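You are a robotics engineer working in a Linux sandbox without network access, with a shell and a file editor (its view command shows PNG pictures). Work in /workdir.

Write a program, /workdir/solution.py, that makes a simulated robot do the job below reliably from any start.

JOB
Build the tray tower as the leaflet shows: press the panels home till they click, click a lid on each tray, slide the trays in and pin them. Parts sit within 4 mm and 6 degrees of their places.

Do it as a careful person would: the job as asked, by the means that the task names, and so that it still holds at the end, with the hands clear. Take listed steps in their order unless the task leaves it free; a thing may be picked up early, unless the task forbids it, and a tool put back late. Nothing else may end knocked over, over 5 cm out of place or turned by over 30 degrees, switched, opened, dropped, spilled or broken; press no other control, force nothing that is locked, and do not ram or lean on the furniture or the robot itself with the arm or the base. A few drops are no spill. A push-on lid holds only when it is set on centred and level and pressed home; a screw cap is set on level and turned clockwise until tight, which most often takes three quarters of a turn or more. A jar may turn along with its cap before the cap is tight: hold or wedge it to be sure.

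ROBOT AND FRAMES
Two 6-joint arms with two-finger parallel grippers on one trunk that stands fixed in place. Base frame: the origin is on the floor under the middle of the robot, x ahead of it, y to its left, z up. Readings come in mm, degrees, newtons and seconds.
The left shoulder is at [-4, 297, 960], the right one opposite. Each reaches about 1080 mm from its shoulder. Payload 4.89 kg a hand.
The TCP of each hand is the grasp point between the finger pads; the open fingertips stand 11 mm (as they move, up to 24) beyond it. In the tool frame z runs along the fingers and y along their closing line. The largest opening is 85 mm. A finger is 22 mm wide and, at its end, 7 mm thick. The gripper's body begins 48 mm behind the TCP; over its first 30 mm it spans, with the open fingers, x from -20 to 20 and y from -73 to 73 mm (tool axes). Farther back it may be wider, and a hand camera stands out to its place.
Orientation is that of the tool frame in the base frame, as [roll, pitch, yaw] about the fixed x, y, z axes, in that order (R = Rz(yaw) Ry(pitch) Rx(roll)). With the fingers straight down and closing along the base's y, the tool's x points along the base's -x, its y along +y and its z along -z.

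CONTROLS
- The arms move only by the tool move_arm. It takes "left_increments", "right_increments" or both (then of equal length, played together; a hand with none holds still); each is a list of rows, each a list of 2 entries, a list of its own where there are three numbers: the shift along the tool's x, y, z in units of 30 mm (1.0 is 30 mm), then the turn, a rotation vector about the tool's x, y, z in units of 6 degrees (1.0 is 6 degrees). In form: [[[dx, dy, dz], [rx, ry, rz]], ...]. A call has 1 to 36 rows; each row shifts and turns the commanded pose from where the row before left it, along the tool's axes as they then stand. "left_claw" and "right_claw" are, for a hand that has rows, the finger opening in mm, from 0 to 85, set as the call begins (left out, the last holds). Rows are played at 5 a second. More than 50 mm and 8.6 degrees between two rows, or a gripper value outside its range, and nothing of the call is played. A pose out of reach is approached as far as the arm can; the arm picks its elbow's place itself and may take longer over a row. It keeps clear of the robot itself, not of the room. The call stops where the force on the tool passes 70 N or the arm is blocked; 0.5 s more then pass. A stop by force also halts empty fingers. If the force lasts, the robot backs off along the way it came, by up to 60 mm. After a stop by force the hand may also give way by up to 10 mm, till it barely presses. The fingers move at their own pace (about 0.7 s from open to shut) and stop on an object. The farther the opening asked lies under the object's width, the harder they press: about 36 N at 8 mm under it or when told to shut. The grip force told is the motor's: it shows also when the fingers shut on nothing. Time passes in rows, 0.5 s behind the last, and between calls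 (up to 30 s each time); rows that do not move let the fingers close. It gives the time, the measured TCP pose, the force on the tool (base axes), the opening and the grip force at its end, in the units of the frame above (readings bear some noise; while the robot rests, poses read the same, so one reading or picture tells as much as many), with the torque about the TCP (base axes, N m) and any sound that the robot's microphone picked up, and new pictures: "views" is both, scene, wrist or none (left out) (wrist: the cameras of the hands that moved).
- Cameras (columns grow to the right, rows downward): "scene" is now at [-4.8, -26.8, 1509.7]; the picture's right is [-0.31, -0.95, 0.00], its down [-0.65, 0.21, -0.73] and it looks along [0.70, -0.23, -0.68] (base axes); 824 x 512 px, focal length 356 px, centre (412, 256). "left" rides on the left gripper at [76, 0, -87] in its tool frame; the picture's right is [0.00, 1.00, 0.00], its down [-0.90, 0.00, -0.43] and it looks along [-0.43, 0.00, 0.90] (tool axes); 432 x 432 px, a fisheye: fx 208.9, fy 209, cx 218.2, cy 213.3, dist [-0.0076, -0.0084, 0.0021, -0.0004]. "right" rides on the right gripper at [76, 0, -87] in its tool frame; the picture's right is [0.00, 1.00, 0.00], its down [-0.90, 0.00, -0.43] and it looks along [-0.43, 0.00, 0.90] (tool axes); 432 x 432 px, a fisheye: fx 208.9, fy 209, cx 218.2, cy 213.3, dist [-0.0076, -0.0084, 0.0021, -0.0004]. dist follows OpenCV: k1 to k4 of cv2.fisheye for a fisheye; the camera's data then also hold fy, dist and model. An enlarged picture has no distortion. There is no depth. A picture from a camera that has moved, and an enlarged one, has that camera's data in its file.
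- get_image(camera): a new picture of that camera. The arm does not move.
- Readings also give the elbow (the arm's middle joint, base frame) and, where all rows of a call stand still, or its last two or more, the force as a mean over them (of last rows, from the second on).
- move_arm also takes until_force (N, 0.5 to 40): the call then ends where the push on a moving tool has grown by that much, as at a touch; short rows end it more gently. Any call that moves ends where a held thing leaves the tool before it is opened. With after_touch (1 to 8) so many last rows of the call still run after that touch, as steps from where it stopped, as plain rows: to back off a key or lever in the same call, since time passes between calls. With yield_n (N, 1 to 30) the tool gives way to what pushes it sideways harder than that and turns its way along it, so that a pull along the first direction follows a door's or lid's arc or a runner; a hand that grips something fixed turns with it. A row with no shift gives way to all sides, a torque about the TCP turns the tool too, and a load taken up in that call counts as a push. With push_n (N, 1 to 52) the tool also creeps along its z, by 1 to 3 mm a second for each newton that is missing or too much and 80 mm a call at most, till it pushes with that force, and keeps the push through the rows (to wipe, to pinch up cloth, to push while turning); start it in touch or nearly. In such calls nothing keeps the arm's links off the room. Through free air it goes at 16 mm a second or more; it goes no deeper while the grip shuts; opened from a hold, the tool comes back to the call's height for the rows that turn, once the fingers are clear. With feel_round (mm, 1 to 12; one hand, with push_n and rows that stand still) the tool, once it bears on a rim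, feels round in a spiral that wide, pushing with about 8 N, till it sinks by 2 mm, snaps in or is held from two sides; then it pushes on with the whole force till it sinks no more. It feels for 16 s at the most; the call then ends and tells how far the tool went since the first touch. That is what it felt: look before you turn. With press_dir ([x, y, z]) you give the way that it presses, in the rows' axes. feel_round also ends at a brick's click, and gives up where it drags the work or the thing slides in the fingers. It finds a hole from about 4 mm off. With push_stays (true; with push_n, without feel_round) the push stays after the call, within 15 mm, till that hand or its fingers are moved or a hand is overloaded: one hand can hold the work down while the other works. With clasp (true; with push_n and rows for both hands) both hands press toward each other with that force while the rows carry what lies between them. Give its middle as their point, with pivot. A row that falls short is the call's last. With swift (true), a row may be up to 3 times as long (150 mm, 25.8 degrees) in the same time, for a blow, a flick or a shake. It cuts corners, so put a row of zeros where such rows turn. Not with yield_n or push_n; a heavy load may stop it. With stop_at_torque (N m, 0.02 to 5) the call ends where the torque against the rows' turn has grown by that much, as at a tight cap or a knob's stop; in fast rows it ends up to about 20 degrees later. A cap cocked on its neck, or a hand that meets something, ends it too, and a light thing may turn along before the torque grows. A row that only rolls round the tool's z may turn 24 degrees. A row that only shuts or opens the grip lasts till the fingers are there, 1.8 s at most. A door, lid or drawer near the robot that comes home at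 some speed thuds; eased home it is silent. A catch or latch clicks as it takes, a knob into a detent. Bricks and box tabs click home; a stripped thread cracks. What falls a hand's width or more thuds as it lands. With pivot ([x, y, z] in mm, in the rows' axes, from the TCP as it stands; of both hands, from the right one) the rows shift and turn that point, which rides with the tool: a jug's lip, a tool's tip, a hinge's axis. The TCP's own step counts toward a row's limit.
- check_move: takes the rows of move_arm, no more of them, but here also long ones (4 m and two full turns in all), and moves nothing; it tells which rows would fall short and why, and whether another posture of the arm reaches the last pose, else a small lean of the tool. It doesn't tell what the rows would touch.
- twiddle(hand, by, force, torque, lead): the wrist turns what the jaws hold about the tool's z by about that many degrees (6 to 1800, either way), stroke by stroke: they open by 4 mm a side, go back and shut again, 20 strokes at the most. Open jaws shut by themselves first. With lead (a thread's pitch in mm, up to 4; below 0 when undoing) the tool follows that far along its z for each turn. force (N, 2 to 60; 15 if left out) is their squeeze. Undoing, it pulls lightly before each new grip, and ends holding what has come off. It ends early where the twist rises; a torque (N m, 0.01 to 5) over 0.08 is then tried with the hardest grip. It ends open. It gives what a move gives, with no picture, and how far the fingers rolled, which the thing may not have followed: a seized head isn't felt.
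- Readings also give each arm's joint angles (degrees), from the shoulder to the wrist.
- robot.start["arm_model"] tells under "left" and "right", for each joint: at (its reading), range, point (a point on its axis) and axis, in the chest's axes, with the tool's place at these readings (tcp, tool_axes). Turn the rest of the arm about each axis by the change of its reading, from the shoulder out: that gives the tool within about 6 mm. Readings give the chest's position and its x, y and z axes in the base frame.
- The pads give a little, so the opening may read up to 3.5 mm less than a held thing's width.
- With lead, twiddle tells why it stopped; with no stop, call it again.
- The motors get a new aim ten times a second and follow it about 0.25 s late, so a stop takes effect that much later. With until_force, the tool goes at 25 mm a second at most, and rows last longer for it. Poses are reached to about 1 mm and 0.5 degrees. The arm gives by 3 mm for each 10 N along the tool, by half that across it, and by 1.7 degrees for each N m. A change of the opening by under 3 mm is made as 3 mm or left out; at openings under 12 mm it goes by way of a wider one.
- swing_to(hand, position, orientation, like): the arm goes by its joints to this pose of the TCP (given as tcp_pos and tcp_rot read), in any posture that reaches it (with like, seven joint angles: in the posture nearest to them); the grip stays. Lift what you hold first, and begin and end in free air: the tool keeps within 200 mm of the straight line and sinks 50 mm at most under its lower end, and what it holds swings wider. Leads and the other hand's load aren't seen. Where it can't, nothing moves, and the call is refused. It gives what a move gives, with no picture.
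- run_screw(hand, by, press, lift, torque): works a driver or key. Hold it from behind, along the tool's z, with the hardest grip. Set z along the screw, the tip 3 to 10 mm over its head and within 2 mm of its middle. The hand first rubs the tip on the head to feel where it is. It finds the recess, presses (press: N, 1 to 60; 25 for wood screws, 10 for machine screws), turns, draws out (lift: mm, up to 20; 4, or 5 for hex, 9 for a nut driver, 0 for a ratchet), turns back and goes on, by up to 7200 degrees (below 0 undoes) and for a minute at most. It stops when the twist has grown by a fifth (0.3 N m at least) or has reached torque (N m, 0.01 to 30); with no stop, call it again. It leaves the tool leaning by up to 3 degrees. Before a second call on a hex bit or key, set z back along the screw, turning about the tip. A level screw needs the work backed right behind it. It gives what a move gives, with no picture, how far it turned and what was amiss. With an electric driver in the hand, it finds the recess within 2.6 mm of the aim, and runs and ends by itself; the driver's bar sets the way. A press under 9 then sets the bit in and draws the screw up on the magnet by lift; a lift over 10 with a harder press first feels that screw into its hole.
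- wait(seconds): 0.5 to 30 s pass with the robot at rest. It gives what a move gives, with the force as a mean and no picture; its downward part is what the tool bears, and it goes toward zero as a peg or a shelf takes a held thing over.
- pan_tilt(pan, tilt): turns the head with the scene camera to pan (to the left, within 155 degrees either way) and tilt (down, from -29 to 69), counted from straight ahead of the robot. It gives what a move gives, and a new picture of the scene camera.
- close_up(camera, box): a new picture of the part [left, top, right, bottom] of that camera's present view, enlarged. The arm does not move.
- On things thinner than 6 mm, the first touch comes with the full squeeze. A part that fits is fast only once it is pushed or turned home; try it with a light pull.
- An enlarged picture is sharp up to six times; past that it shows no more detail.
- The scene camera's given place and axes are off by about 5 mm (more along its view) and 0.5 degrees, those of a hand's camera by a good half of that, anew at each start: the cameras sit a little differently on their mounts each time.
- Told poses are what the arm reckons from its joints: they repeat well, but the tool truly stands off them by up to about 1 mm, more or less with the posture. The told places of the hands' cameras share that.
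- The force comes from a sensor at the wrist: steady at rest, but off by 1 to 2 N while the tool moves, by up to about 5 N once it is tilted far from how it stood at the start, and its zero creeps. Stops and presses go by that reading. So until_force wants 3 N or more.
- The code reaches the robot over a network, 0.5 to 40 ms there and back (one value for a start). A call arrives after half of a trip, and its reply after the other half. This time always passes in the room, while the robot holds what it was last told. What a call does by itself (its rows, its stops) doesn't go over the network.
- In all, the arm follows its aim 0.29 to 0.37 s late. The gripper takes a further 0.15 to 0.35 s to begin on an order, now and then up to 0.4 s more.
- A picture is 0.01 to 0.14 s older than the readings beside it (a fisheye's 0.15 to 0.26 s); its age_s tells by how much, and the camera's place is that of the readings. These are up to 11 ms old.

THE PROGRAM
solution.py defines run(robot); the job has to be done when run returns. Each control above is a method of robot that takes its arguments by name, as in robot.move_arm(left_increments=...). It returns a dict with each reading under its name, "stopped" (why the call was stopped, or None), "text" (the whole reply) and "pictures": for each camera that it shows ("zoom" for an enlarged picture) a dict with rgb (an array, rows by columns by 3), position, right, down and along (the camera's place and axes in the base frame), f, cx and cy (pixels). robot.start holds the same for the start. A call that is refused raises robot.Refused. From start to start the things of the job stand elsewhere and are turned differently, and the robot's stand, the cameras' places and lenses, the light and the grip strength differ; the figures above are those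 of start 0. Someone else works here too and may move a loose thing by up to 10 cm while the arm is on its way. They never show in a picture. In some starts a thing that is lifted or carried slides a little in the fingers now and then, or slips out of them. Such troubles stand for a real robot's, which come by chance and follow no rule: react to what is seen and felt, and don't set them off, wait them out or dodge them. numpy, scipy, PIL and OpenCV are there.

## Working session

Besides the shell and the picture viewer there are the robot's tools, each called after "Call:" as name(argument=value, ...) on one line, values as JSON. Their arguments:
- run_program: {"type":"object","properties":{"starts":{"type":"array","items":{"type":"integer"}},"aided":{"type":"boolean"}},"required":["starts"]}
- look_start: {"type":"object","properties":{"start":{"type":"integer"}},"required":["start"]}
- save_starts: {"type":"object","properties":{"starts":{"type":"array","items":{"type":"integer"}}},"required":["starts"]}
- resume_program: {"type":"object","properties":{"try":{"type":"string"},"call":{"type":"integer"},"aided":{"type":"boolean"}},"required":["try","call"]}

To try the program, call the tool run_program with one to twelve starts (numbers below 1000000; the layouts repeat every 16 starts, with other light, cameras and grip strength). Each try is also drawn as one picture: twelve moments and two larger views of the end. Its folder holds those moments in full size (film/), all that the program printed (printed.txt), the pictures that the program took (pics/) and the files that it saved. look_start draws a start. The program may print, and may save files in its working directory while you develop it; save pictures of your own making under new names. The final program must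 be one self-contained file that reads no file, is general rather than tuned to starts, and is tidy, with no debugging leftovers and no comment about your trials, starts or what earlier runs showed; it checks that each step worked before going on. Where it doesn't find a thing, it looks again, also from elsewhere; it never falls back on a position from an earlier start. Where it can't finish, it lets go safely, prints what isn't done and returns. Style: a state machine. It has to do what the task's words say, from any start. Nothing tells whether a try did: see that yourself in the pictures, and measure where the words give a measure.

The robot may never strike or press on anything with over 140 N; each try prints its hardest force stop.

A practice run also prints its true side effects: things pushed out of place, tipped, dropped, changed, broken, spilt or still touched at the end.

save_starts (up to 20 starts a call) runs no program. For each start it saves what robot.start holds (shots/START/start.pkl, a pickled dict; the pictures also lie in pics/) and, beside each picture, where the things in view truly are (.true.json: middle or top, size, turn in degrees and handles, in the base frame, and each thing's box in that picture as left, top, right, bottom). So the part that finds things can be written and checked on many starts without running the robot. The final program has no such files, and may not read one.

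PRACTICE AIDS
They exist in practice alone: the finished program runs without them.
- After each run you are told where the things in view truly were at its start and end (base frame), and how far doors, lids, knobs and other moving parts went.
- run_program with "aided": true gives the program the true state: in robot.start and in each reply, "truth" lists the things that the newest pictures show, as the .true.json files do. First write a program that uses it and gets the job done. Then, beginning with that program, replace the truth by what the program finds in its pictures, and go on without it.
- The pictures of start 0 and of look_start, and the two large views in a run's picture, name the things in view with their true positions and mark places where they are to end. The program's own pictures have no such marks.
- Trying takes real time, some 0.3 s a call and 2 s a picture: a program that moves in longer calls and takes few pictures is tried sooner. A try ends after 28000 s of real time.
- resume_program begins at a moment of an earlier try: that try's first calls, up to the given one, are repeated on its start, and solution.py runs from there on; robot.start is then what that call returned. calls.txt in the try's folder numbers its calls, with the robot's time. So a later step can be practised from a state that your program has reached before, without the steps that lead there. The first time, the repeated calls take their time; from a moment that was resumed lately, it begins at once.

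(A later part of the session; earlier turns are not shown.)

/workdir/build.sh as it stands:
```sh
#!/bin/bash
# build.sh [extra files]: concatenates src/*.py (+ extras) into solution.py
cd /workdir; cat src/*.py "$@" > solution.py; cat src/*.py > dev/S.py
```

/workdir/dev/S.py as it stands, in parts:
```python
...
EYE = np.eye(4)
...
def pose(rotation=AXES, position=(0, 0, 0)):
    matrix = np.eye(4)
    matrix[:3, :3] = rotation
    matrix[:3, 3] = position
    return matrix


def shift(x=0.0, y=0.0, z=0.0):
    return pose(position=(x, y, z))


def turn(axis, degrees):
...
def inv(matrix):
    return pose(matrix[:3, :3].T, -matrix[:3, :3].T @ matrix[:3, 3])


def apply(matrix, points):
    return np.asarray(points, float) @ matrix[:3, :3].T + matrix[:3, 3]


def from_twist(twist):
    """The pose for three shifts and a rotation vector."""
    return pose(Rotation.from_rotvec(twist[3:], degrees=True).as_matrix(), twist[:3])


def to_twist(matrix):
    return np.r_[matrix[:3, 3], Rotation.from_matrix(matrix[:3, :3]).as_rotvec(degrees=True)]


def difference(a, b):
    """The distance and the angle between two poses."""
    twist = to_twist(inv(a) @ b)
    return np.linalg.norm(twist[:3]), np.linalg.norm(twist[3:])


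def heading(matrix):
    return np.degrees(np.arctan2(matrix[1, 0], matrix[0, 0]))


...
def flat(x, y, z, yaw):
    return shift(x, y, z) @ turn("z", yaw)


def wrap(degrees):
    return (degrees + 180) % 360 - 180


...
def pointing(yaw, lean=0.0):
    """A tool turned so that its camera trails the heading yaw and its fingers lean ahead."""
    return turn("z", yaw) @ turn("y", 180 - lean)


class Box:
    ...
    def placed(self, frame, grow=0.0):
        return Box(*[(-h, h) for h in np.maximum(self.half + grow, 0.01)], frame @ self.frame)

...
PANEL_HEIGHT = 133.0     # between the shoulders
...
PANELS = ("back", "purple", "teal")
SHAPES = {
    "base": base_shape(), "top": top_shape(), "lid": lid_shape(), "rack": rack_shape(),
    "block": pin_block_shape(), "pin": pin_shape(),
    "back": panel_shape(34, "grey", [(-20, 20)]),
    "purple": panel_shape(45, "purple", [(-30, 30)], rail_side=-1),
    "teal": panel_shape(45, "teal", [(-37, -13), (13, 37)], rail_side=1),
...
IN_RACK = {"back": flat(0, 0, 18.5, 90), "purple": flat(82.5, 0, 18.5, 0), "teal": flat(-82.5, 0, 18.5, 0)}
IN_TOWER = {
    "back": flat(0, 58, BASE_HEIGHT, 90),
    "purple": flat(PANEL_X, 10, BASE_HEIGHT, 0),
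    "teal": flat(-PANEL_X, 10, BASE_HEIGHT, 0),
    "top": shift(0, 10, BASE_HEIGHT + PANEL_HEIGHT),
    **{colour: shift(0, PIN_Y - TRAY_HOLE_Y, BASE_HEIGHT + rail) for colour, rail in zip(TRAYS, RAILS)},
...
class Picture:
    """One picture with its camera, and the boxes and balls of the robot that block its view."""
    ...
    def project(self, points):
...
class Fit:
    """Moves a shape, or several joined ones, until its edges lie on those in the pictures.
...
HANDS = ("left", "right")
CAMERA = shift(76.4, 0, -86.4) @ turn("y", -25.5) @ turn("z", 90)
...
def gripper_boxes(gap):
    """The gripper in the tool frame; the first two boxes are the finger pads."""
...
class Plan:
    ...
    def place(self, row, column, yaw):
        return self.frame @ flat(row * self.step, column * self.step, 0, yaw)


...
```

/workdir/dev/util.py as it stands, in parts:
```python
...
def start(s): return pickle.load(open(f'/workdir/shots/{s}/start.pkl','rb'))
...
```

View /workdir/m0.png

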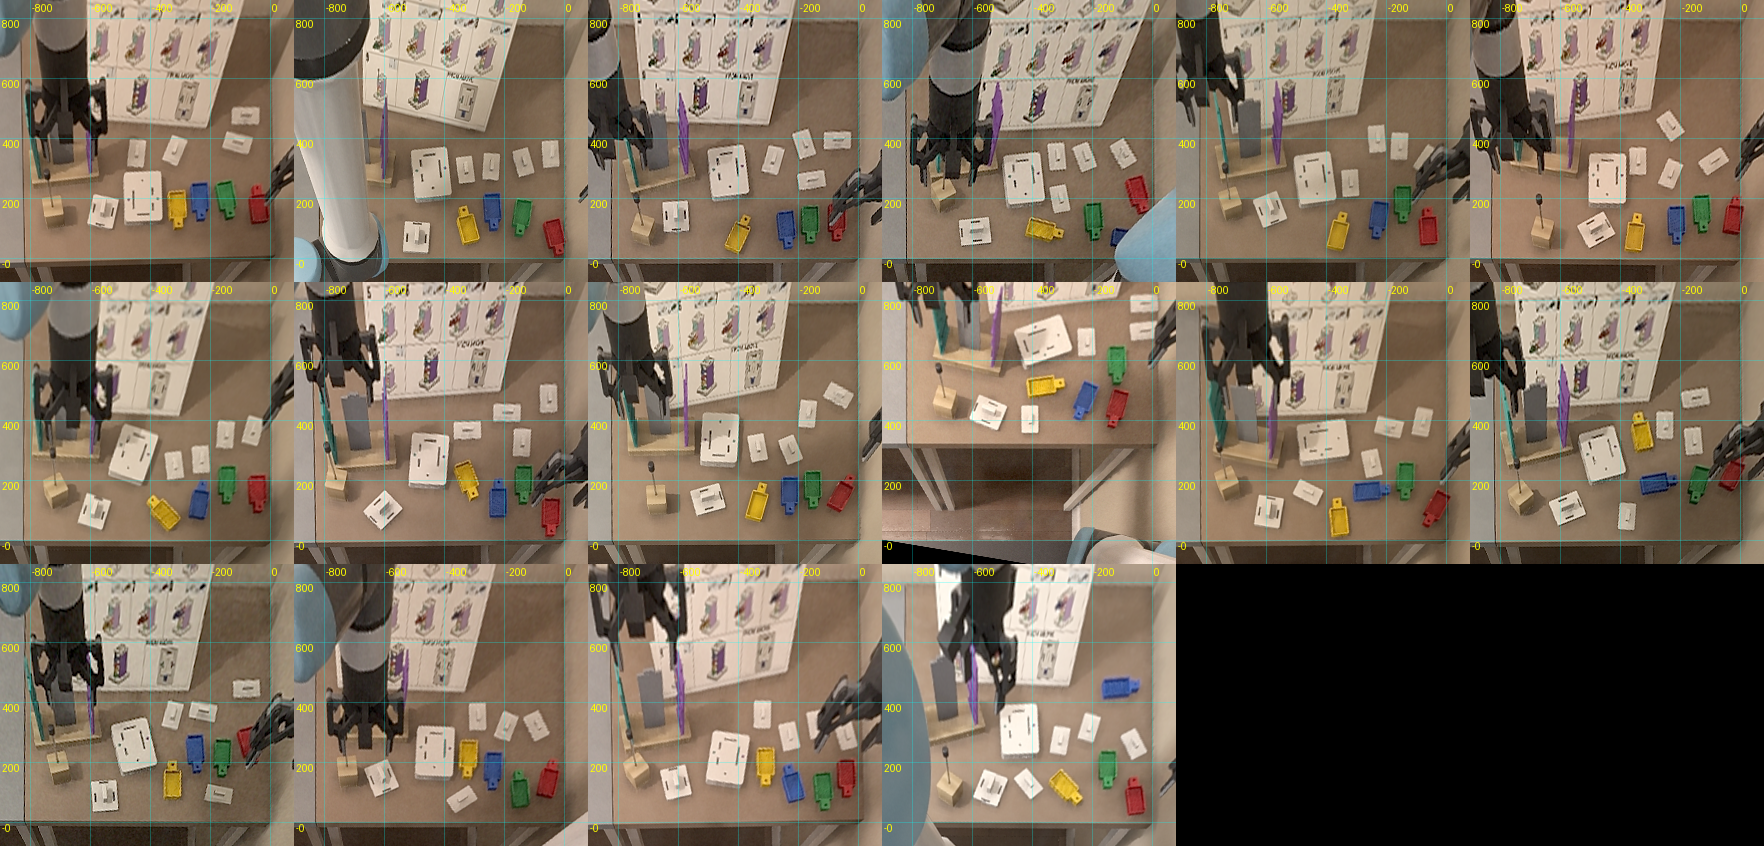

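```bash
cd /workdir; cat > dev/x2.py <<'E'


import pickle
np.set_printoptions(precision=2,suppress=True,linewidth=200)
def tcp(r,h): return pose(Rotation.from_euler('xyz',r[h+'_tcp_rot'],degrees=True).as_matrix(), r[h+'_tcp_pos'])
def down(x,y,z,yaw=0,tilt=0): return shift(x,y,z)@pointing(yaw,tilt)
def rows_to(A,B,step=40,tn=8):
    d,a=difference(A,B); rv=Rotation.from_matrix(A[:3,:3].T@B[:3,:3]).as_rotvec()
    n=max(1,int(np.ceil(max(d/step,a/tn))));out=[];P=A
    for i in range(1,n+1):
        Q=pose(A[:3,:3]@Rotation.from_rotvec(rv*i/n).as_matrix(),A[:3,3]+(B[:3,3]-A[:3,3])*i/n)
        t=to_twist(inv(P)@Q); out.append([(t[:3]/30).tolist(),(t[3:]/6).tolist()]);P=Q
    return out
class X:
    def __init__(s,robot):
        s.rb=robot; s.r=robot.start; s.aim={h:s.T(h) for h in HANDS}; s.E={h:EYE for h in HANDS}
    def T(s,h): return tcp(s.r,h)
    def go(s,h,*Ts,claw=None,step=40,tn=8,still=1,quiet=False,tag='',**kw):
        rows=[];A=s.aim[h]
        for B in Ts: rows+=rows_to(A,B,step,tn);A=B
        rows+=[[[0,0,0],[0,0,0]]]*still
        while rows:
            a={h+'_increments':rows[:36]}; rows=rows[36:]
            if claw is not None: a[h+'_claw']=claw
            s.r=s.rb.move_arm(**a,**kw)
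            if s.r['stopped']: break
        e=s.T(h)@inv(A); 
        if not quiet: print(f"{tag} {h[0]} t={s.r['clock']:.1f} p",s.T(h)[:3,3],'err',s.T(h)[:3,3]-A[:3,3],to_twist(e)[3:],'F',s.r[h+'_ft_force'],s.r[h+'_ft_torque'],'gap',s.r[h+'_finger_gap'],s.r[h+'_gripper_force'],'ST:'+s.r['stopped'] if s.r['stopped'] else '',s.extra())
        s.aim[h]=s.T(h) if s.r['stopped'] or 'push_n' in kw else A
        return s.r
    def extra(s):
        return ' | '.join(l for l in s.r['text'].split('\n') if not l.startswith(('left','right','clock','chest','head','stops so','stopped')))
    def zoom(s,name,h,P):
        "enlarged picture round the points P"
        if h=='scene':
            c=s.rb.start['pictures']['scene']; u=Picture(c).project(P)
        else:
            v=apply(inv(s.T(h)@CAMERA),P); r=np.hypot(v[:,0],v[:,1]); u=np.array([218.2,213.3])+208.9*(np.arctan2(r,v[:,2])/r)[:,None]*v[:,:2]
        box=np.clip(np.r_[u.min(0)-6,u.max(0)+6],0,431 if h!='scene' else 823).astype(int).tolist()
        r=s.rb.close_up(camera=h,box=box)
        p=dict(r['pictures']['zoom']); p['truth']=r.get('truth'); boxes=[]
        if h!='scene':
            p['T']=s.T(h); p['gap']=s.r[h+'_finger_gap']; p['E']=s.E[h]; boxes=[b.placed(s.T(h),1.5) for b in gripper_boxes(p['gap'])[:-1]]
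        pickle.dump(p,open(f'z_{name}.pkl','wb'))
        return Picture(p,s.E.get(h,EYE),boxes)
    def view(s,name,h,shape,place,yaw,pitch,dist,off=15):
        P=apply(place,shape.centre); T=pointing(yaw,pitch+off-25.5); C=T@CAMERA
        T[:3,3]=P-(C@turn('x',off))[:3,2]*dist-C[:3,3]
        s.go(h,T,quiet=True); return s.zoom(name,h,apply(place,shape.wire))
    def calibrate(s,h,B,views):
        obs=[]
        for i,v in enumerate(views):
            p=s.view(f'cal{h}{i}',h,SHAPES['base'],B,*v); f=Fit(SHAPES['base'],B,[p],(10,10,5,1,1,5)); obs.append((p.told,inv(p.told)@f.place@shift(z=18)))
        def res(x):
            E=from_twist(x[:6]); Bx=B@flat(x[6],x[7],x[8]+18,x[9])
            return np.r_[np.hstack([to_twist(inv(Bx)@A@E@C)/[.3,.3,.3,.15,.15,.1] for A,C in obs]),x[:6]/[3,3,3,.3,.3,.3],x[8]/1]
        r=least_squares(res,np.zeros(10)); print('cal',h,r.x,np.abs(r.fun[:6*len(obs)].reshape(-1,6)*[.3,.3,.3,.15,.15,.1]).max(0))
        s.E[h]=from_twist(r.x[:6]); return B@flat(*r.x[6:])
E
cat > dev/e2.py <<'E'
def run(robot):
    x=X(robot); h='left'
    B=flat(773,-150,740,-83); RK=flat(785,77,740,-76)
    x.go('right',down(380,-400,1100))
    x.go(h,down(650,-50,1050))
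    T0=x.aim[h]
    for d in (.3,.6,.9,1.2,0,0): x.go(h,shift(d,-d,0)@T0,tag=f'tiny{d}')
    for d in ((30,0,0),(0,0,0),(-30,0,0),(0,0,0),(0,30,0),(0,0,0),(0,0,30),(0,0,0)): x.go(h,shift(*d)@T0,tag=f'{d}')
    x.go(h,still=5)
    B=x.calibrate(h,B,[(-30,10,240),(-30,40,240),(-90,35,240),(20,35,240)])
    for n in PANELS:
        x.go(h,down(*x.T(h)[:2,3],1080,0),down(*apply(RK@IN_RACK[n],(0,0,0))[:2],1080,14),quiet=True)
        P=RK@IN_RACK[n]; yaw=heading(P)+90
        if abs(wrap(yaw))>100: yaw-=180
        yaw=wrap(yaw)
        p1=x.view(n+'_a',h,SHAPES[n],P,yaw+35 if n!='back' else 14,30,300)
        G=down(*apply(P,(0,0,PANEL_HEIGHT-8)),yaw)
        x.go(h,shift(z=70)@G,claw=30,quiet=True); p2=x.zoom(n+'_b',h,apply(P,SHAPES[n].wire))
        f=Fit(SHAPES[n],P,[p1,p2],(5,5,1,.5,.5,2)); print(n,to_twist(inv(P)@f.place),f.quality,f.error,f.spread); P=f.place
        G=down(*apply(P,(0,0,PANEL_HEIGHT-8)),yaw+wrap(heading(P)-heading(RK@IN_RACK[n])))
        x.go(h,G,step=20,tag='at'); x.go(h,claw=0,tag='grip'); hold=inv(x.T(h))@P
        x.go(h,shift(z=25)@G,step=5,still=3,tag='lift')
        x.go(h,shift(z=175)@G,quiet=True)
        p=x.zoom(n+'_held',h,apply(x.T(h)@hold,SHAPES[n].wire))
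        f=Fit(SHAPES[n],x.T(h)@hold,[p],(3,.5,3,.5,3,.5),frame=x.T(h)); print('held',to_twist(inv(x.T(h)@hold)@f.place),f.quality,f.count,f.spread)
        D=B@IN_TOWER[n]@inv(hold)
        x.go(h,shift(z=175)@D,shift(z=20)@D,tag='over'); x.zoom(n+'_over',h,apply(B,SHAPES['base'].wire))
        x.zoom(n+'_side','scene',np.r_[apply(B,SHAPES['base'].wire),apply(B@shift(z=170),SHAPES['base'].wire)])
        for z in (12,9,6,3,1,-1,-3,-5,-7,-9,-11,-13):
            r=x.go(h,shift(z=z)@D,step=2,still=2,tag=f'z{z}')
            if 'click' in r['text']: break
        x.go(h,D,tag='rest'); x.go(h,shift(z=2)@D,tag='pull',still=3); x.go(h,shift(z=5)@D,tag='pull',still=3); x.go(h,D,tag='rest')
        x.go(h,claw=25,quiet=True); x.go(h,shift(z=100)@D,quiet=True); x.zoom(n+'_in',h,np.r_[apply(B,SHAPES['base'].wire),apply(B@IN_TOWER[n],SHAPES[n].wire)])
E
./build.sh dev/x2.py dev/e2.py
```

```text
(no output)
```

Call:
run_program(starts=[2])

```text
start 2: the program ran to its end; ended at 154 s after 121 calls; force stops 0; side effects: none; picture: runs/005_start2/film.png
truly, at the start (base frame, mm): tower base middle [773.0, -150.0, 749.0], turned -83.0 degrees; green drill tray middle [601.0, -421.0, 747.0], turned -89.0 degrees; yellow drill tray middle [574.0, -188.0, 747.0], turned 65.0 degrees; red drill tray middle [609.0, -510.0, 747.0], turned -91.0 degrees; blue drill tray middle [585.0, -344.0, 747.0], turned -84.0 degrees; locking pin middle [576.0, 125.0, 815.0], turned -109.0 degrees; teal tower side middle [764.0, 157.0, 822.0], turned -76.0 degrees; tower back middle [785.0, 77.0, 822.0], turned -76.0 degrees; purple tower side middle [805.0, -3.0, 822.0], turned -76.0 degrees; tower top middle [633.0, 22.0, 754.0], turned 93.0 degrees; tray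 lid middle [753.0, -429.0, 747.0], turned 8.0 degrees; tray lid middle [822.0, -302.0, 747.0], turned -106.0 degrees; tray lid middle [885.0, -514.0, 747.0], turned -180.0 degrees; tray lid middle [874.0, -405.0, 747.0], turned 108.0 degrees; pin block middle [576.0, 125.0, 762.0], turned -109.0 degrees; panel rack middle [785.0, 77.0, 749.0], turned -76.0 degrees
truly, at the end (base frame, mm): tower base middle [773.0, -150.0, 749.0], turned -83.0 degrees; green drill tray middle [601.0, -421.0, 747.0], turned -89.0 degrees; yellow drill tray middle [574.0, -188.0, 747.0], turned 65.0 degrees; red drill tray middle [609.0, -510.0, 747.0], turned -91.0 degrees; blue drill tray middle [585.0, -344.0, 747.0], turned -84.0 degrees; locking pin middle [576.0, 125.0, 815.0], turned -109.0 degrees; teal tower side middle [764.0, 157.0, 822.0], turned -76.0 degrees; tower back middle [785.0, 77.0, 822.0], turned -76.0 degrees; purple tower side middle [805.0, -3.0, 822.0], turned -76.0 degrees; tower top middle [633.0, 22.0, 754.0], turned 93.0 degrees; tray lid middle [753.0, -429.0, 747.0], turned 8.0 degrees; tray lid middle [822.0, -302.0, 747.0], turned -106.0 degrees; tray lid middle [885.0, -514.0, 747.0], turned -180.0 degrees; tray lid middle [874.0, -405.0, 747.0], turned 108.0 degrees; pin block middle [576.0, 125.0, 762.0], turned -109.0 degrees; panel rack middle [785.0, 77.0, 749.0], turned -76.0 degrees
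] [-0.28 -0.1   7.58] F [0.4, -0.3, -0.2] [0.05, 0.05, -0.01] gap 0.0 32.8  
held [-3.97  6.18 -0.5   1.15  1.16  0.1 ] 0.05504587155963303 160 [2.59 0.47 2.85 0.25 0.98 0.42]
over l t=129.7 p [647.  -69.3 970. ] err [-50.19  15.65  38.36] [-0.26 -0.27  7.9 ] F [0.0, 0.1, 0.6] [-0.01, 0.0, 0.0] gap 0.0 33.0  
z12 l t=131.6 p [647.1 -69.5 962.1] err [-50.09  15.45  38.46] [-0.26 -0.27  7.9 ] F [-0.2, -0.5, 1.1] [0.07, -0.03, 0.0] gap 0.0 33.3  
z9 l t=133.0 p [647.  -69.5 959.6] err [-50.19  15.45  38.96] [-0.26 -0.27  7.9 ] F [-0.4, -0.3, 0.6] [0.02, -0.06, 0.0] gap 0.0 33.3  
z6 l t=134.4 p [646.8 -69.4 956.4] err [-50.39  15.55  38.76] [-0.26 -0.27  7.9 ] F [-0.2, 0.1, 0.4] [-0.02, -0.04, 0.0] gap 0.0 33.4  
z3 l t=135.8 p [647.  -69.5 953.1] err [-50.19  15.45  38.46] [-0.26 -0.27  7.9 ] F [0.4, 0.2, 0.8] [-0.03, 0.06, 0.0] gap 0.0 33.3  
z1 l t=137.1 p [647.  -69.2 951.4] err [-50.19  15.75  38.76] [-0.26 -0.27  7.9 ] F [0.6, -0.3, 0.8] [0.04, 0.09, 0.0] gap 0.0 33.4  
z-1 l t=138.5 p [647.  -69.3 949.1] err [-50.19  15.65  38.46] [-0.26 -0.27  7.9 ] F [0.4, 0.4, 0.8] [-0.06, 0.06, 0.0] gap 0.0 33.2  
z-3 l t=139.7 p [647.  -69.5 947.1] err [-50.19  15.45  38.46] [-0.26 -0.27  7.9 ] F [0.0, 0.6, 1.1] [-0.09, 0.0, 0.01] gap 0.0 32.9  
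z-5 l t=141.1 p [647.1 -69.5 945.1] err [-50.09  15.45  38.46] [-0.26 -0.27  7.9 ] F [-0.2, -0.2, 1.1] [0.02, -0.03, 0.0] gap 0.0 33.5  
z-7 l t=142.3 p [647.8 -69.6 943.3] err [-49.39  15.35  38.66] [-0.26 -0.27  7.9 ] F [-0.1, -0.2, 0.9] [0.03, -0.01, -0.01] gap 0.0 33.0  
z-9 l t=143.8 p [647.7 -69.6 941.1] err [-49.49  15.35  38.46] [-0.26 -0.27  7.9 ] F [0.1, -0.1, 1.1] [0.01, 0.02, 0.0] gap 0.0 33.3  
z-11 l t=145.0 p [647.7 -69.8 938.9] err [-49.49  15.15  38.26] [-0.26 -0.27  7.9 ] F [-0.1, -0.9, 1.2] [0.11, -0.02, 0.0] gap 0.0 33.1  
z-13 l t=146.4 p [647.8 -69.6 937. ] err [-49.39  15.35  38.36] [-0.26 -0.27  7.9 ] F [0.1, -0.3, 1.7] [0.04, 0.01, 0.01] gap 0.0 33.1  
rest l t=147.4 p [647.7 -69.5 950.2] err [-49.49  15.45  38.56] [-0.26 -0.27  7.9 ] F [-0.2, -0.3, 0.6] [0.03, -0.03, -0.01] gap 0.0 33.3  
pull l t=148.9 p [647.6 -69.6 952.2] err [-49.59  15.35  38.56] [-0.26 -0.27  7.9 ] F [-0.2, -0.3, 0.2] [0.05, -0.03, 0.0] gap 0.0 33.2  
pull l t=150.3 p [647.8 -69.8 955.3] err [-49.39  15.15  38.66] [-0.26 -0.27  7.9 ] F [0.1, -0.1, 0.0] [0.01, 0.02, -0.01] gap 0.0 33.1  
rest l t=151.3 p [647.5 -69.8 950.1] err [-49.69  15.15  38.46] [-0.26 -0.27  7.9 ] F [-0.3, -0.2, 1.1] [0.02, -0.03, -0.01] gap 0.0 32.2
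```

```bash
cd /workdir; head -64 runs/005_start2/printed.txt | cut -c1-260 | sed 's/  */ /g'
```

```text
 r t=1.4 p [ 379.9 -400.1 1100.1] err [-0.1 -0.1 0.1] [-0. -0.2 -0.1] F [0.0, -0.1, 0.5] [0.01, -0.01, 0.0] gap 85.1 0.0 
 l t=3.5 p [ 650.2 -50.1 1049.3] err [ 0.2 -0.1 -0.7] [ 0.1 0.1 -0. ] F [-0.3, 0.1, 0.2] [-0.02, -0.03, 0.0] gap 85.1 0.0 
tiny0.3 l t=4.5 p [ 650.1 -50. 1049.4] err [-0.2 0.3 -0.6] [-0. 0. -0.] F [-0.1, 0.0, -0.1] [-0.01, -0.01, 0.0] gap 85.1 0.1 
tiny0.6 l t=5.5 p [ 650.2 -50. 1049.4] err [-0.4 0.6 -0.6] [-0. 0. -0.] F [-0.3, 0.1, 0.1] [-0.01, -0.03, 0.0] gap 85.1 0.1 
tiny0.9 l t=6.6 p [ 651.1 -51.2 1049.5] err [ 0.2 -0.3 -0.5] [-0. 0. -0.] F [-0.7, -0.2, -0.3] [0.02, -0.09, 0.0] gap 85.1 0.1 
tiny1.2 l t=7.6 p [ 651.1 -51.2 1049.5] err [-0.1 0. -0.5] [-0. 0. -0.] F [-0.4, -0.3, 0.1] [0.03, -0.06, -0.01] gap 85.1 0.1 
tiny0 l t=8.6 p [ 650.5 -50.1 1049.6] err [ 0.5 -0.1 -0.4] [-0. 0. -0.] F [-0.4, -0.5, 0.5] [0.06, -0.07, 0.0] gap 85.1 0.1 
tiny0 l t=9.6 p [ 650.4 -50.1 1049.6] err [ 0.4 -0.1 -0.4] [-0. 0. -0.] F [-0.3, 0.3, 0.4] [-0.04, -0.04, 0.0] gap 85.1 0.1 
(30, 0, 0) l t=10.7 p [ 680.3 -50. 1049.3] err [ 0.3 0. -0.7] [-0. 0.1 -0. ] F [-0.5, -0.3, 0.2] [0.03, -0.08, -0.01] gap 85.1 0.0 
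(0, 0, 0) l t=11.7 p [ 650.6 -49.6 1049.6] err [ 0.6 0.4 -0.4] [-0. 0. -0.] F [-0.2, 0.1, 1.1] [-0.02, -0.03, -0.01] gap 85.1 0.1 
(-30, 0, 0) l t=12.7 p [ 619.7 -49.9 1049.5] err [-0.3 0.1 -0.5] [-0. 0. -0.] F [-0.1, 0.4, -0.2] [-0.04, -0.01, 0.0] gap 85.1 0.1 
(0, 0, 0) l t=13.7 p [ 650.6 -49.4 1049.6] err [ 0.6 0.6 -0.4] [-0. 0.1 -0. ] F [-0.5, -0.5, 0.4] [0.07, -0.08, 0.0] gap 85.1 0.1 
(0, 30, 0) l t=14.8 p [ 650.4 -20.3 1049.6] err [ 0.4 -0.3 -0.4] [-0. 0. -0.] F [0.4, -1.1, 0.6] [0.17, 0.06, -0.01] gap 85.1 0.1 
(0, 0, 0) l t=15.8 p [ 650. -49.8 1049.6] err [ 0. 0.2 -0.4] [-0. 0. -0.] F [0.2, 0.7, 1.3] [-0.09, 0.03, 0.0] gap 85.1 0.0 
(0, 0, 30) l t=16.8 p [ 650.2 -50.1 1079.7] err [ 0.2 -0.1 -0.3] [-0. 0. -0.] F [-0.3, 0.0, 0.1] [0.01, -0.04, 0.0] gap 85.1 0.0 
(0, 0, 0) l t=17.8 p [ 650.1 -50.1 1049.4] err [ 0.1 -0.1 -0.6] [-0. 0.1 -0. ] F [-0.4, 0.0, 1.1] [0.01, -0.07, 0.01] gap 85.1 0.1 
 l t=19.5 p [ 650.1 -50.1 1049.6] err [ 0.1 -0.1 -0.4] [-0. 0. -0.] F [-0.4, -0.3, 1.2] [0.05, -0.06, 0.02] gap 85.1 0.2 
cal left [ 0.53 -2.11 4.1 0.1 -0.03 0.2 -0.12 -3.38 -8.85 -0.57] [2.69 4.06 4.63 1.48 0.52 0.08]
back [ 0.8 -1.79 0.92 0.01 -0.23 -0.54] 0.5748987854251012 0.5122999219577241 [0.17 0.08 0.24 0.06 0.1 0.2 ]
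at l t=38.8 p [714.3 100.9 921.4] err [-71.42 25.58 36.98] [-0.1 -0.03 7.84] F [0.1, -0.2, 0.2] [0.02, 0.0, 0.01] gap 30.4 0.0 
grip l t=40.0 p [714.3 100.9 921.4] err [-71.42 25.58 36.98] [-0.1 -0.03 7.84] F [0.2, 0.2, 0.3] [-0.04, 0.03, 0.02] gap 0.0 29.5 
lift l t=42.2 p [713.7 101. 947. ] err [-72.02 25.68 37.58] [-0.1 -0.03 7.84] F [-0.3, 0.2, 0.4] [-0.02, -0.03, -0.01] gap 0.0 29.8 
held [ 0.3 -5.34 1.48 -0.78 0.05 0.02] 0.08888888888888889 146 [1.07 0.46 0.84 0.18 0.91 0.44]
over l t=46.5 p [712.6 -84.8 969.3] err [-47.07 24.83 37.92] [-0.3 -0.13 7.54] F [0.0, -0.8, 0.6] [0.12, 0.0, 0.01] gap 0.0 29.3 
z12 l t=48.4 p [712.9 -85.8 961.6] err [-46.77 23.83 38.22] [-0.27 -0.22 7.54] F [-0.1, -0.3, 1.1] [0.04, -0.02, 0.01] gap 0.0 30.0 
z9 l t=49.9 p [712.4 -85.6 958.7] err [-47.27 24.03 38.32] [-0.27 -0.22 7.54] F [-0.2, 0.1, 1.0] [-0.02, -0.02, -0.01] gap 0.0 29.2 
z6 l t=51.3 p [712.6 -85.5 955.7] err [-47.07 24.13 38.32] [-0.27 -0.22 7.54] F [0.0, -0.3, 1.0] [0.03, 0.0, 0.01] gap 0.0 30.1 
z3 l t=52.7 p [712.6 -85.6 952.5] err [-47.07 24.03 38.12] [-0.27 -0.22 7.54] F [-0.4, -0.2, 0.9] [0.02, -0.06, 0.01] gap 0.0 30.1 
z1 l t=53.9 p [712.6 -85.3 950.5] err [-47.07 24.33 38.12] [-0.27 -0.22 7.54] F [-0.8, -0.4, 0.6] [0.05, -0.11, 0.01] gap 0.0 29.7 
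z-1 l t=55.3 p [712.7 -85.4 948.6] err [-46.97 24.23 38.22] [-0.27 -0.22 7.54] F [0.0, -0.3, 0.3] [0.04, 0.0, 0.01] gap 0.0 29.5 
z-3 l t=56.6 p [712.7 -85.4 946.6] err [-46.97 24.23 38.22] [-0.27 -0.22 7.54] F [0.2, -0.2, 0.2] [0.03, 0.04, 0.01] gap 0.0 29.7 
z-5 l t=58.0 p [712.8 -85.3 944.5] err [-46.87 24.33 38.12] [-0.27 -0.22 7.54] F [0.1, -0.2, 0.7] [0.03, 0.03, 0.01] gap 0.0 29.3 
z-7 l t=59.2 p [712.6 -85.5 942.7] err [-47.07 24.13 38.32] [-0.27 -0.22 7.54] F [-0.3, 0.1, 1.4] [-0.01, -0.04, 0.01] gap 0.0 29.5 
z-9 l t=60.6 p [712.7 -85.4 940.3] err [-46.97 24.23 37.92] [-0.27 -0.22 7.54] F [0.0, -0.5, 0.8] [0.07, 0.0, 0.0] gap 0.0 30.0 
z-11 l t=61.9 p [712.7 -85.4 938.2] err [-46.97 24.23 37.82] [-0.27 -0.22 7.54] F [0.4, -0.2, 1.1] [0.03, 0.05, 0.0] gap 0.0 29.5 
z-13 l t=63.3 p [712.8 -85.5 936.2] err [-46.87 24.13 37.82] [-0.27 -0.22 7.54] F [-0.1, 0.0, 1.1] [-0.01, -0.01, 0.01] gap 0.0 29.8 
rest l t=64.3 p [712.8 -85.5 949.9] err [-46.87 24.13 38.52] [-0.27 -0.22 7.54] F [-0.2, -0.2, 0.7] [0.02, -0.03, -0.01] gap 0.0 29.9 
pull l t=65.7 p [712.8 -85.4 951.9] err [-46.87 24.23 38.52] [-0.27 -0.22 7.54] F [0.5, -0.3, 0.3] [0.04, 0.07, -0.01] gap 0.0 29.5 
pull l t=67.2 p [712.7 -85.4 955.2] err [-46.97 24.23 38.82] [-0.27 -0.22 7.54] F [0.0, -0.2, 0.2] [0.02, 0.0, -0.01] gap 0.0 29.2 
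rest l t=68.2 p [712.8 -85.3 950. ] err [-46.87 24.33 38.62] [-0.27 -0.22 7.54] F [-0.4, -0.8, 0.5] [0.11, -0.05, 0.0] gap 0.0 29.4 
purple [ 4.13 -1.32 -1.67 -0.31 0.31 0.52] 0.449685534591195 0.6746627406977814 [0.09 0.18 0.45 0.14 0.06 0.07]
at l t=79.9 p [744.1 21.3 919.9] err [-61.39 29.16 38.08] [-0.09 -0.03 7.68] F [-0.2, 0.1, 0.8] [-0.02, -0.02, 0.0] gap 30.1 0.1 
grip l t=81.1 p [744.1 21.3 920. ] err [-61.39 29.16 38.18] [-0.09 -0.03 7.68] F [0.0, 0.3, 0.5] [-0.05, 0.01, 0.0] gap 0.0 32.5 
lift l t=83.3 p [744. 21.1 945.2] err [-61.49 28.96 38.38] [-0.09 -0.03 7.68] F [0.2, -0.2, -0.4] [0.02, 0.02, -0.02] gap 0.0 33.1 
held [ 0.62 -1.99 2.78 -0.68 -0.21 0. ] 0.03361344537815126 181 [0.96 0.45 1.08 0.19 0.66 0.42]
over l t=87.4 p [ 682.8 -122.4 970.2] err [-43.34 19.88 38.39] [-0.26 -0.02 7.79] F [0.0, -0.5, 0.8] [0.05, 0.0, 0.0] gap 0.0 33.0 
z12 l t=89.5 p [ 683.8 -122. 962.4] err [-42.34 20.28 38.59] [-0.26 -0.02 7.79] F [-0.1, -0.4, 0.8] [0.05, -0.01, 0.01] gap 0.0 32.8 
z9 l t=90.9 p [ 683.4 -122.3 959.5] err [-42.74 19.98 38.69] [-0.26 -0.02 7.79] F [0.1, -0.3, 0.4] [0.04, 0.0, 0.01] gap 0.0 33.0 
z6 l t=92.3 p [ 683.6 -122.2 956.7] err [-42.54 20.08 38.89] [-0.26 -0.02 7.79] F [0.0, -0.1, 1.0] [0.02, 0.0, 0.0] gap 0.0 33.0 
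z3 l t=93.8 p [ 683.7 -122.3 953.9] err [-42.44 19.98 39.09] [-0.26 -0.02 7.79] F [-0.5, 0.0, 1.0] [0.01, -0.06, 0.0] gap 0.0 33.6 
z1 l t=95.2 p [ 683.7 -122.4 951.9] err [-42.44 19.88 39.09] [-0.26 -0.02 7.79] F [0.0, 0.0, 1.1] [0.0, 0.01, 0.0] gap 0.0 33.2 
z-1 l t=96.6 p [ 683.5 -122.1 949.8] err [-42.64 20.18 38.99] [-0.26 -0.02 7.79] F [-0.2, -0.1, 1.2] [0.02, -0.03, 0.0] gap 0.0 32.9 
z-3 l t=98.0 p [ 683.5 -122.1 947.7] err [-42.64 20.18 38.89] [-0.26 -0.02 7.79] F [-0.1, -0.2, 1.0] [0.04, -0.01, -0.01] gap 0.0 32.8 
z-5 l t=99.5 p [ 683.5 -122.2 945.5] err [-42.64 20.08 38.69] [-0.26 -0.02 7.79] F [-0.4, -0.1, 1.0] [0.0, -0.05, 0.0] gap 0.0 33.5 
z-7 l t=100.9 p [ 683.6 -122.3 943.7] err [-42.54 19.98 38.89] [-0.26 -0.02 7.79] F [0.1, -0.1, 1.0] [0.0, 0.02, 0.0] gap 0.0 33.0 
z-9 l t=102.3 p [ 683.6 -122.3 941.2] err [-42.54 19.98 38.39] [-0.26 -0.02 7.79] F [0.0, -0.7, 1.3] [0.09, 0.0, 0.0] gap 0.0 33.1 
z-11 l t=103.7 p [ 683.8 -122. 939.4] err [-42.34 20.28 38.59] [-0.26 -0.02 7.79] F [0.4, 0.4, 1.3] [-0.06, 0.06, 0.0] gap 0.0 33.0 
z-13 l t=105.2 p [ 683.8 -122.1 937.3] err [-42.34 20.18 38.49] [-0.26 -0.02 7.79] F [0.3, 0.2, 0.6] [-0.04, 0.04, 0.0] gap 0.0 33.0 
rest l t=106.2 p [ 683.6 -122.2 950.8] err [-42.54 20.08 38.99] [-0.26 -0.02 7.79] F [0.2, -0.3, -0.1] [0.03, 0.03, -0.02] gap 0.0 32.7 
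pull l t=107.6 p [ 683.6 -122.2 952.8] err [-42.54 20.08 38.99] [-0.26 -0.02 7.79] F [0.1, -0.6, 0.0] [0.08, 0.02, -0.01] gap 0.0 33.4 
pull l t=109.0 p [ 683.7 -122.1 955.9] err [-42.44 20.18 39.09] [-0.26 -0.02 7.79] F [-0.1, 0.1, -0.1] [-0.02, -0.01, 0.0] gap 0.0 32.7 
rest l t=110.0 p [ 683.6 -122. 950.7] err [-42.54 20.28 38.89] [-0.26 -0.02 7.79] F [-0.2, -0.5, 0.9] [0.07, -0.03, 0.0] gap 0.0 33.1 
teal [ 0.05 -2.26 -1.63 -0.2 -0.16 0.72] 0.49169435215946844 0.48125303863052404 [0.07 0.2 0.37 0.14 0.05 0.06]
at l t=121.3 p [680.4 178.7 919.5] err [-82.8 21.81 37.63] [-0.28 -0.1 7.58] F [-0.1, -0.3, 0.3] [0.05, -0.01, -0.01] gap 30.1 0.0 
```

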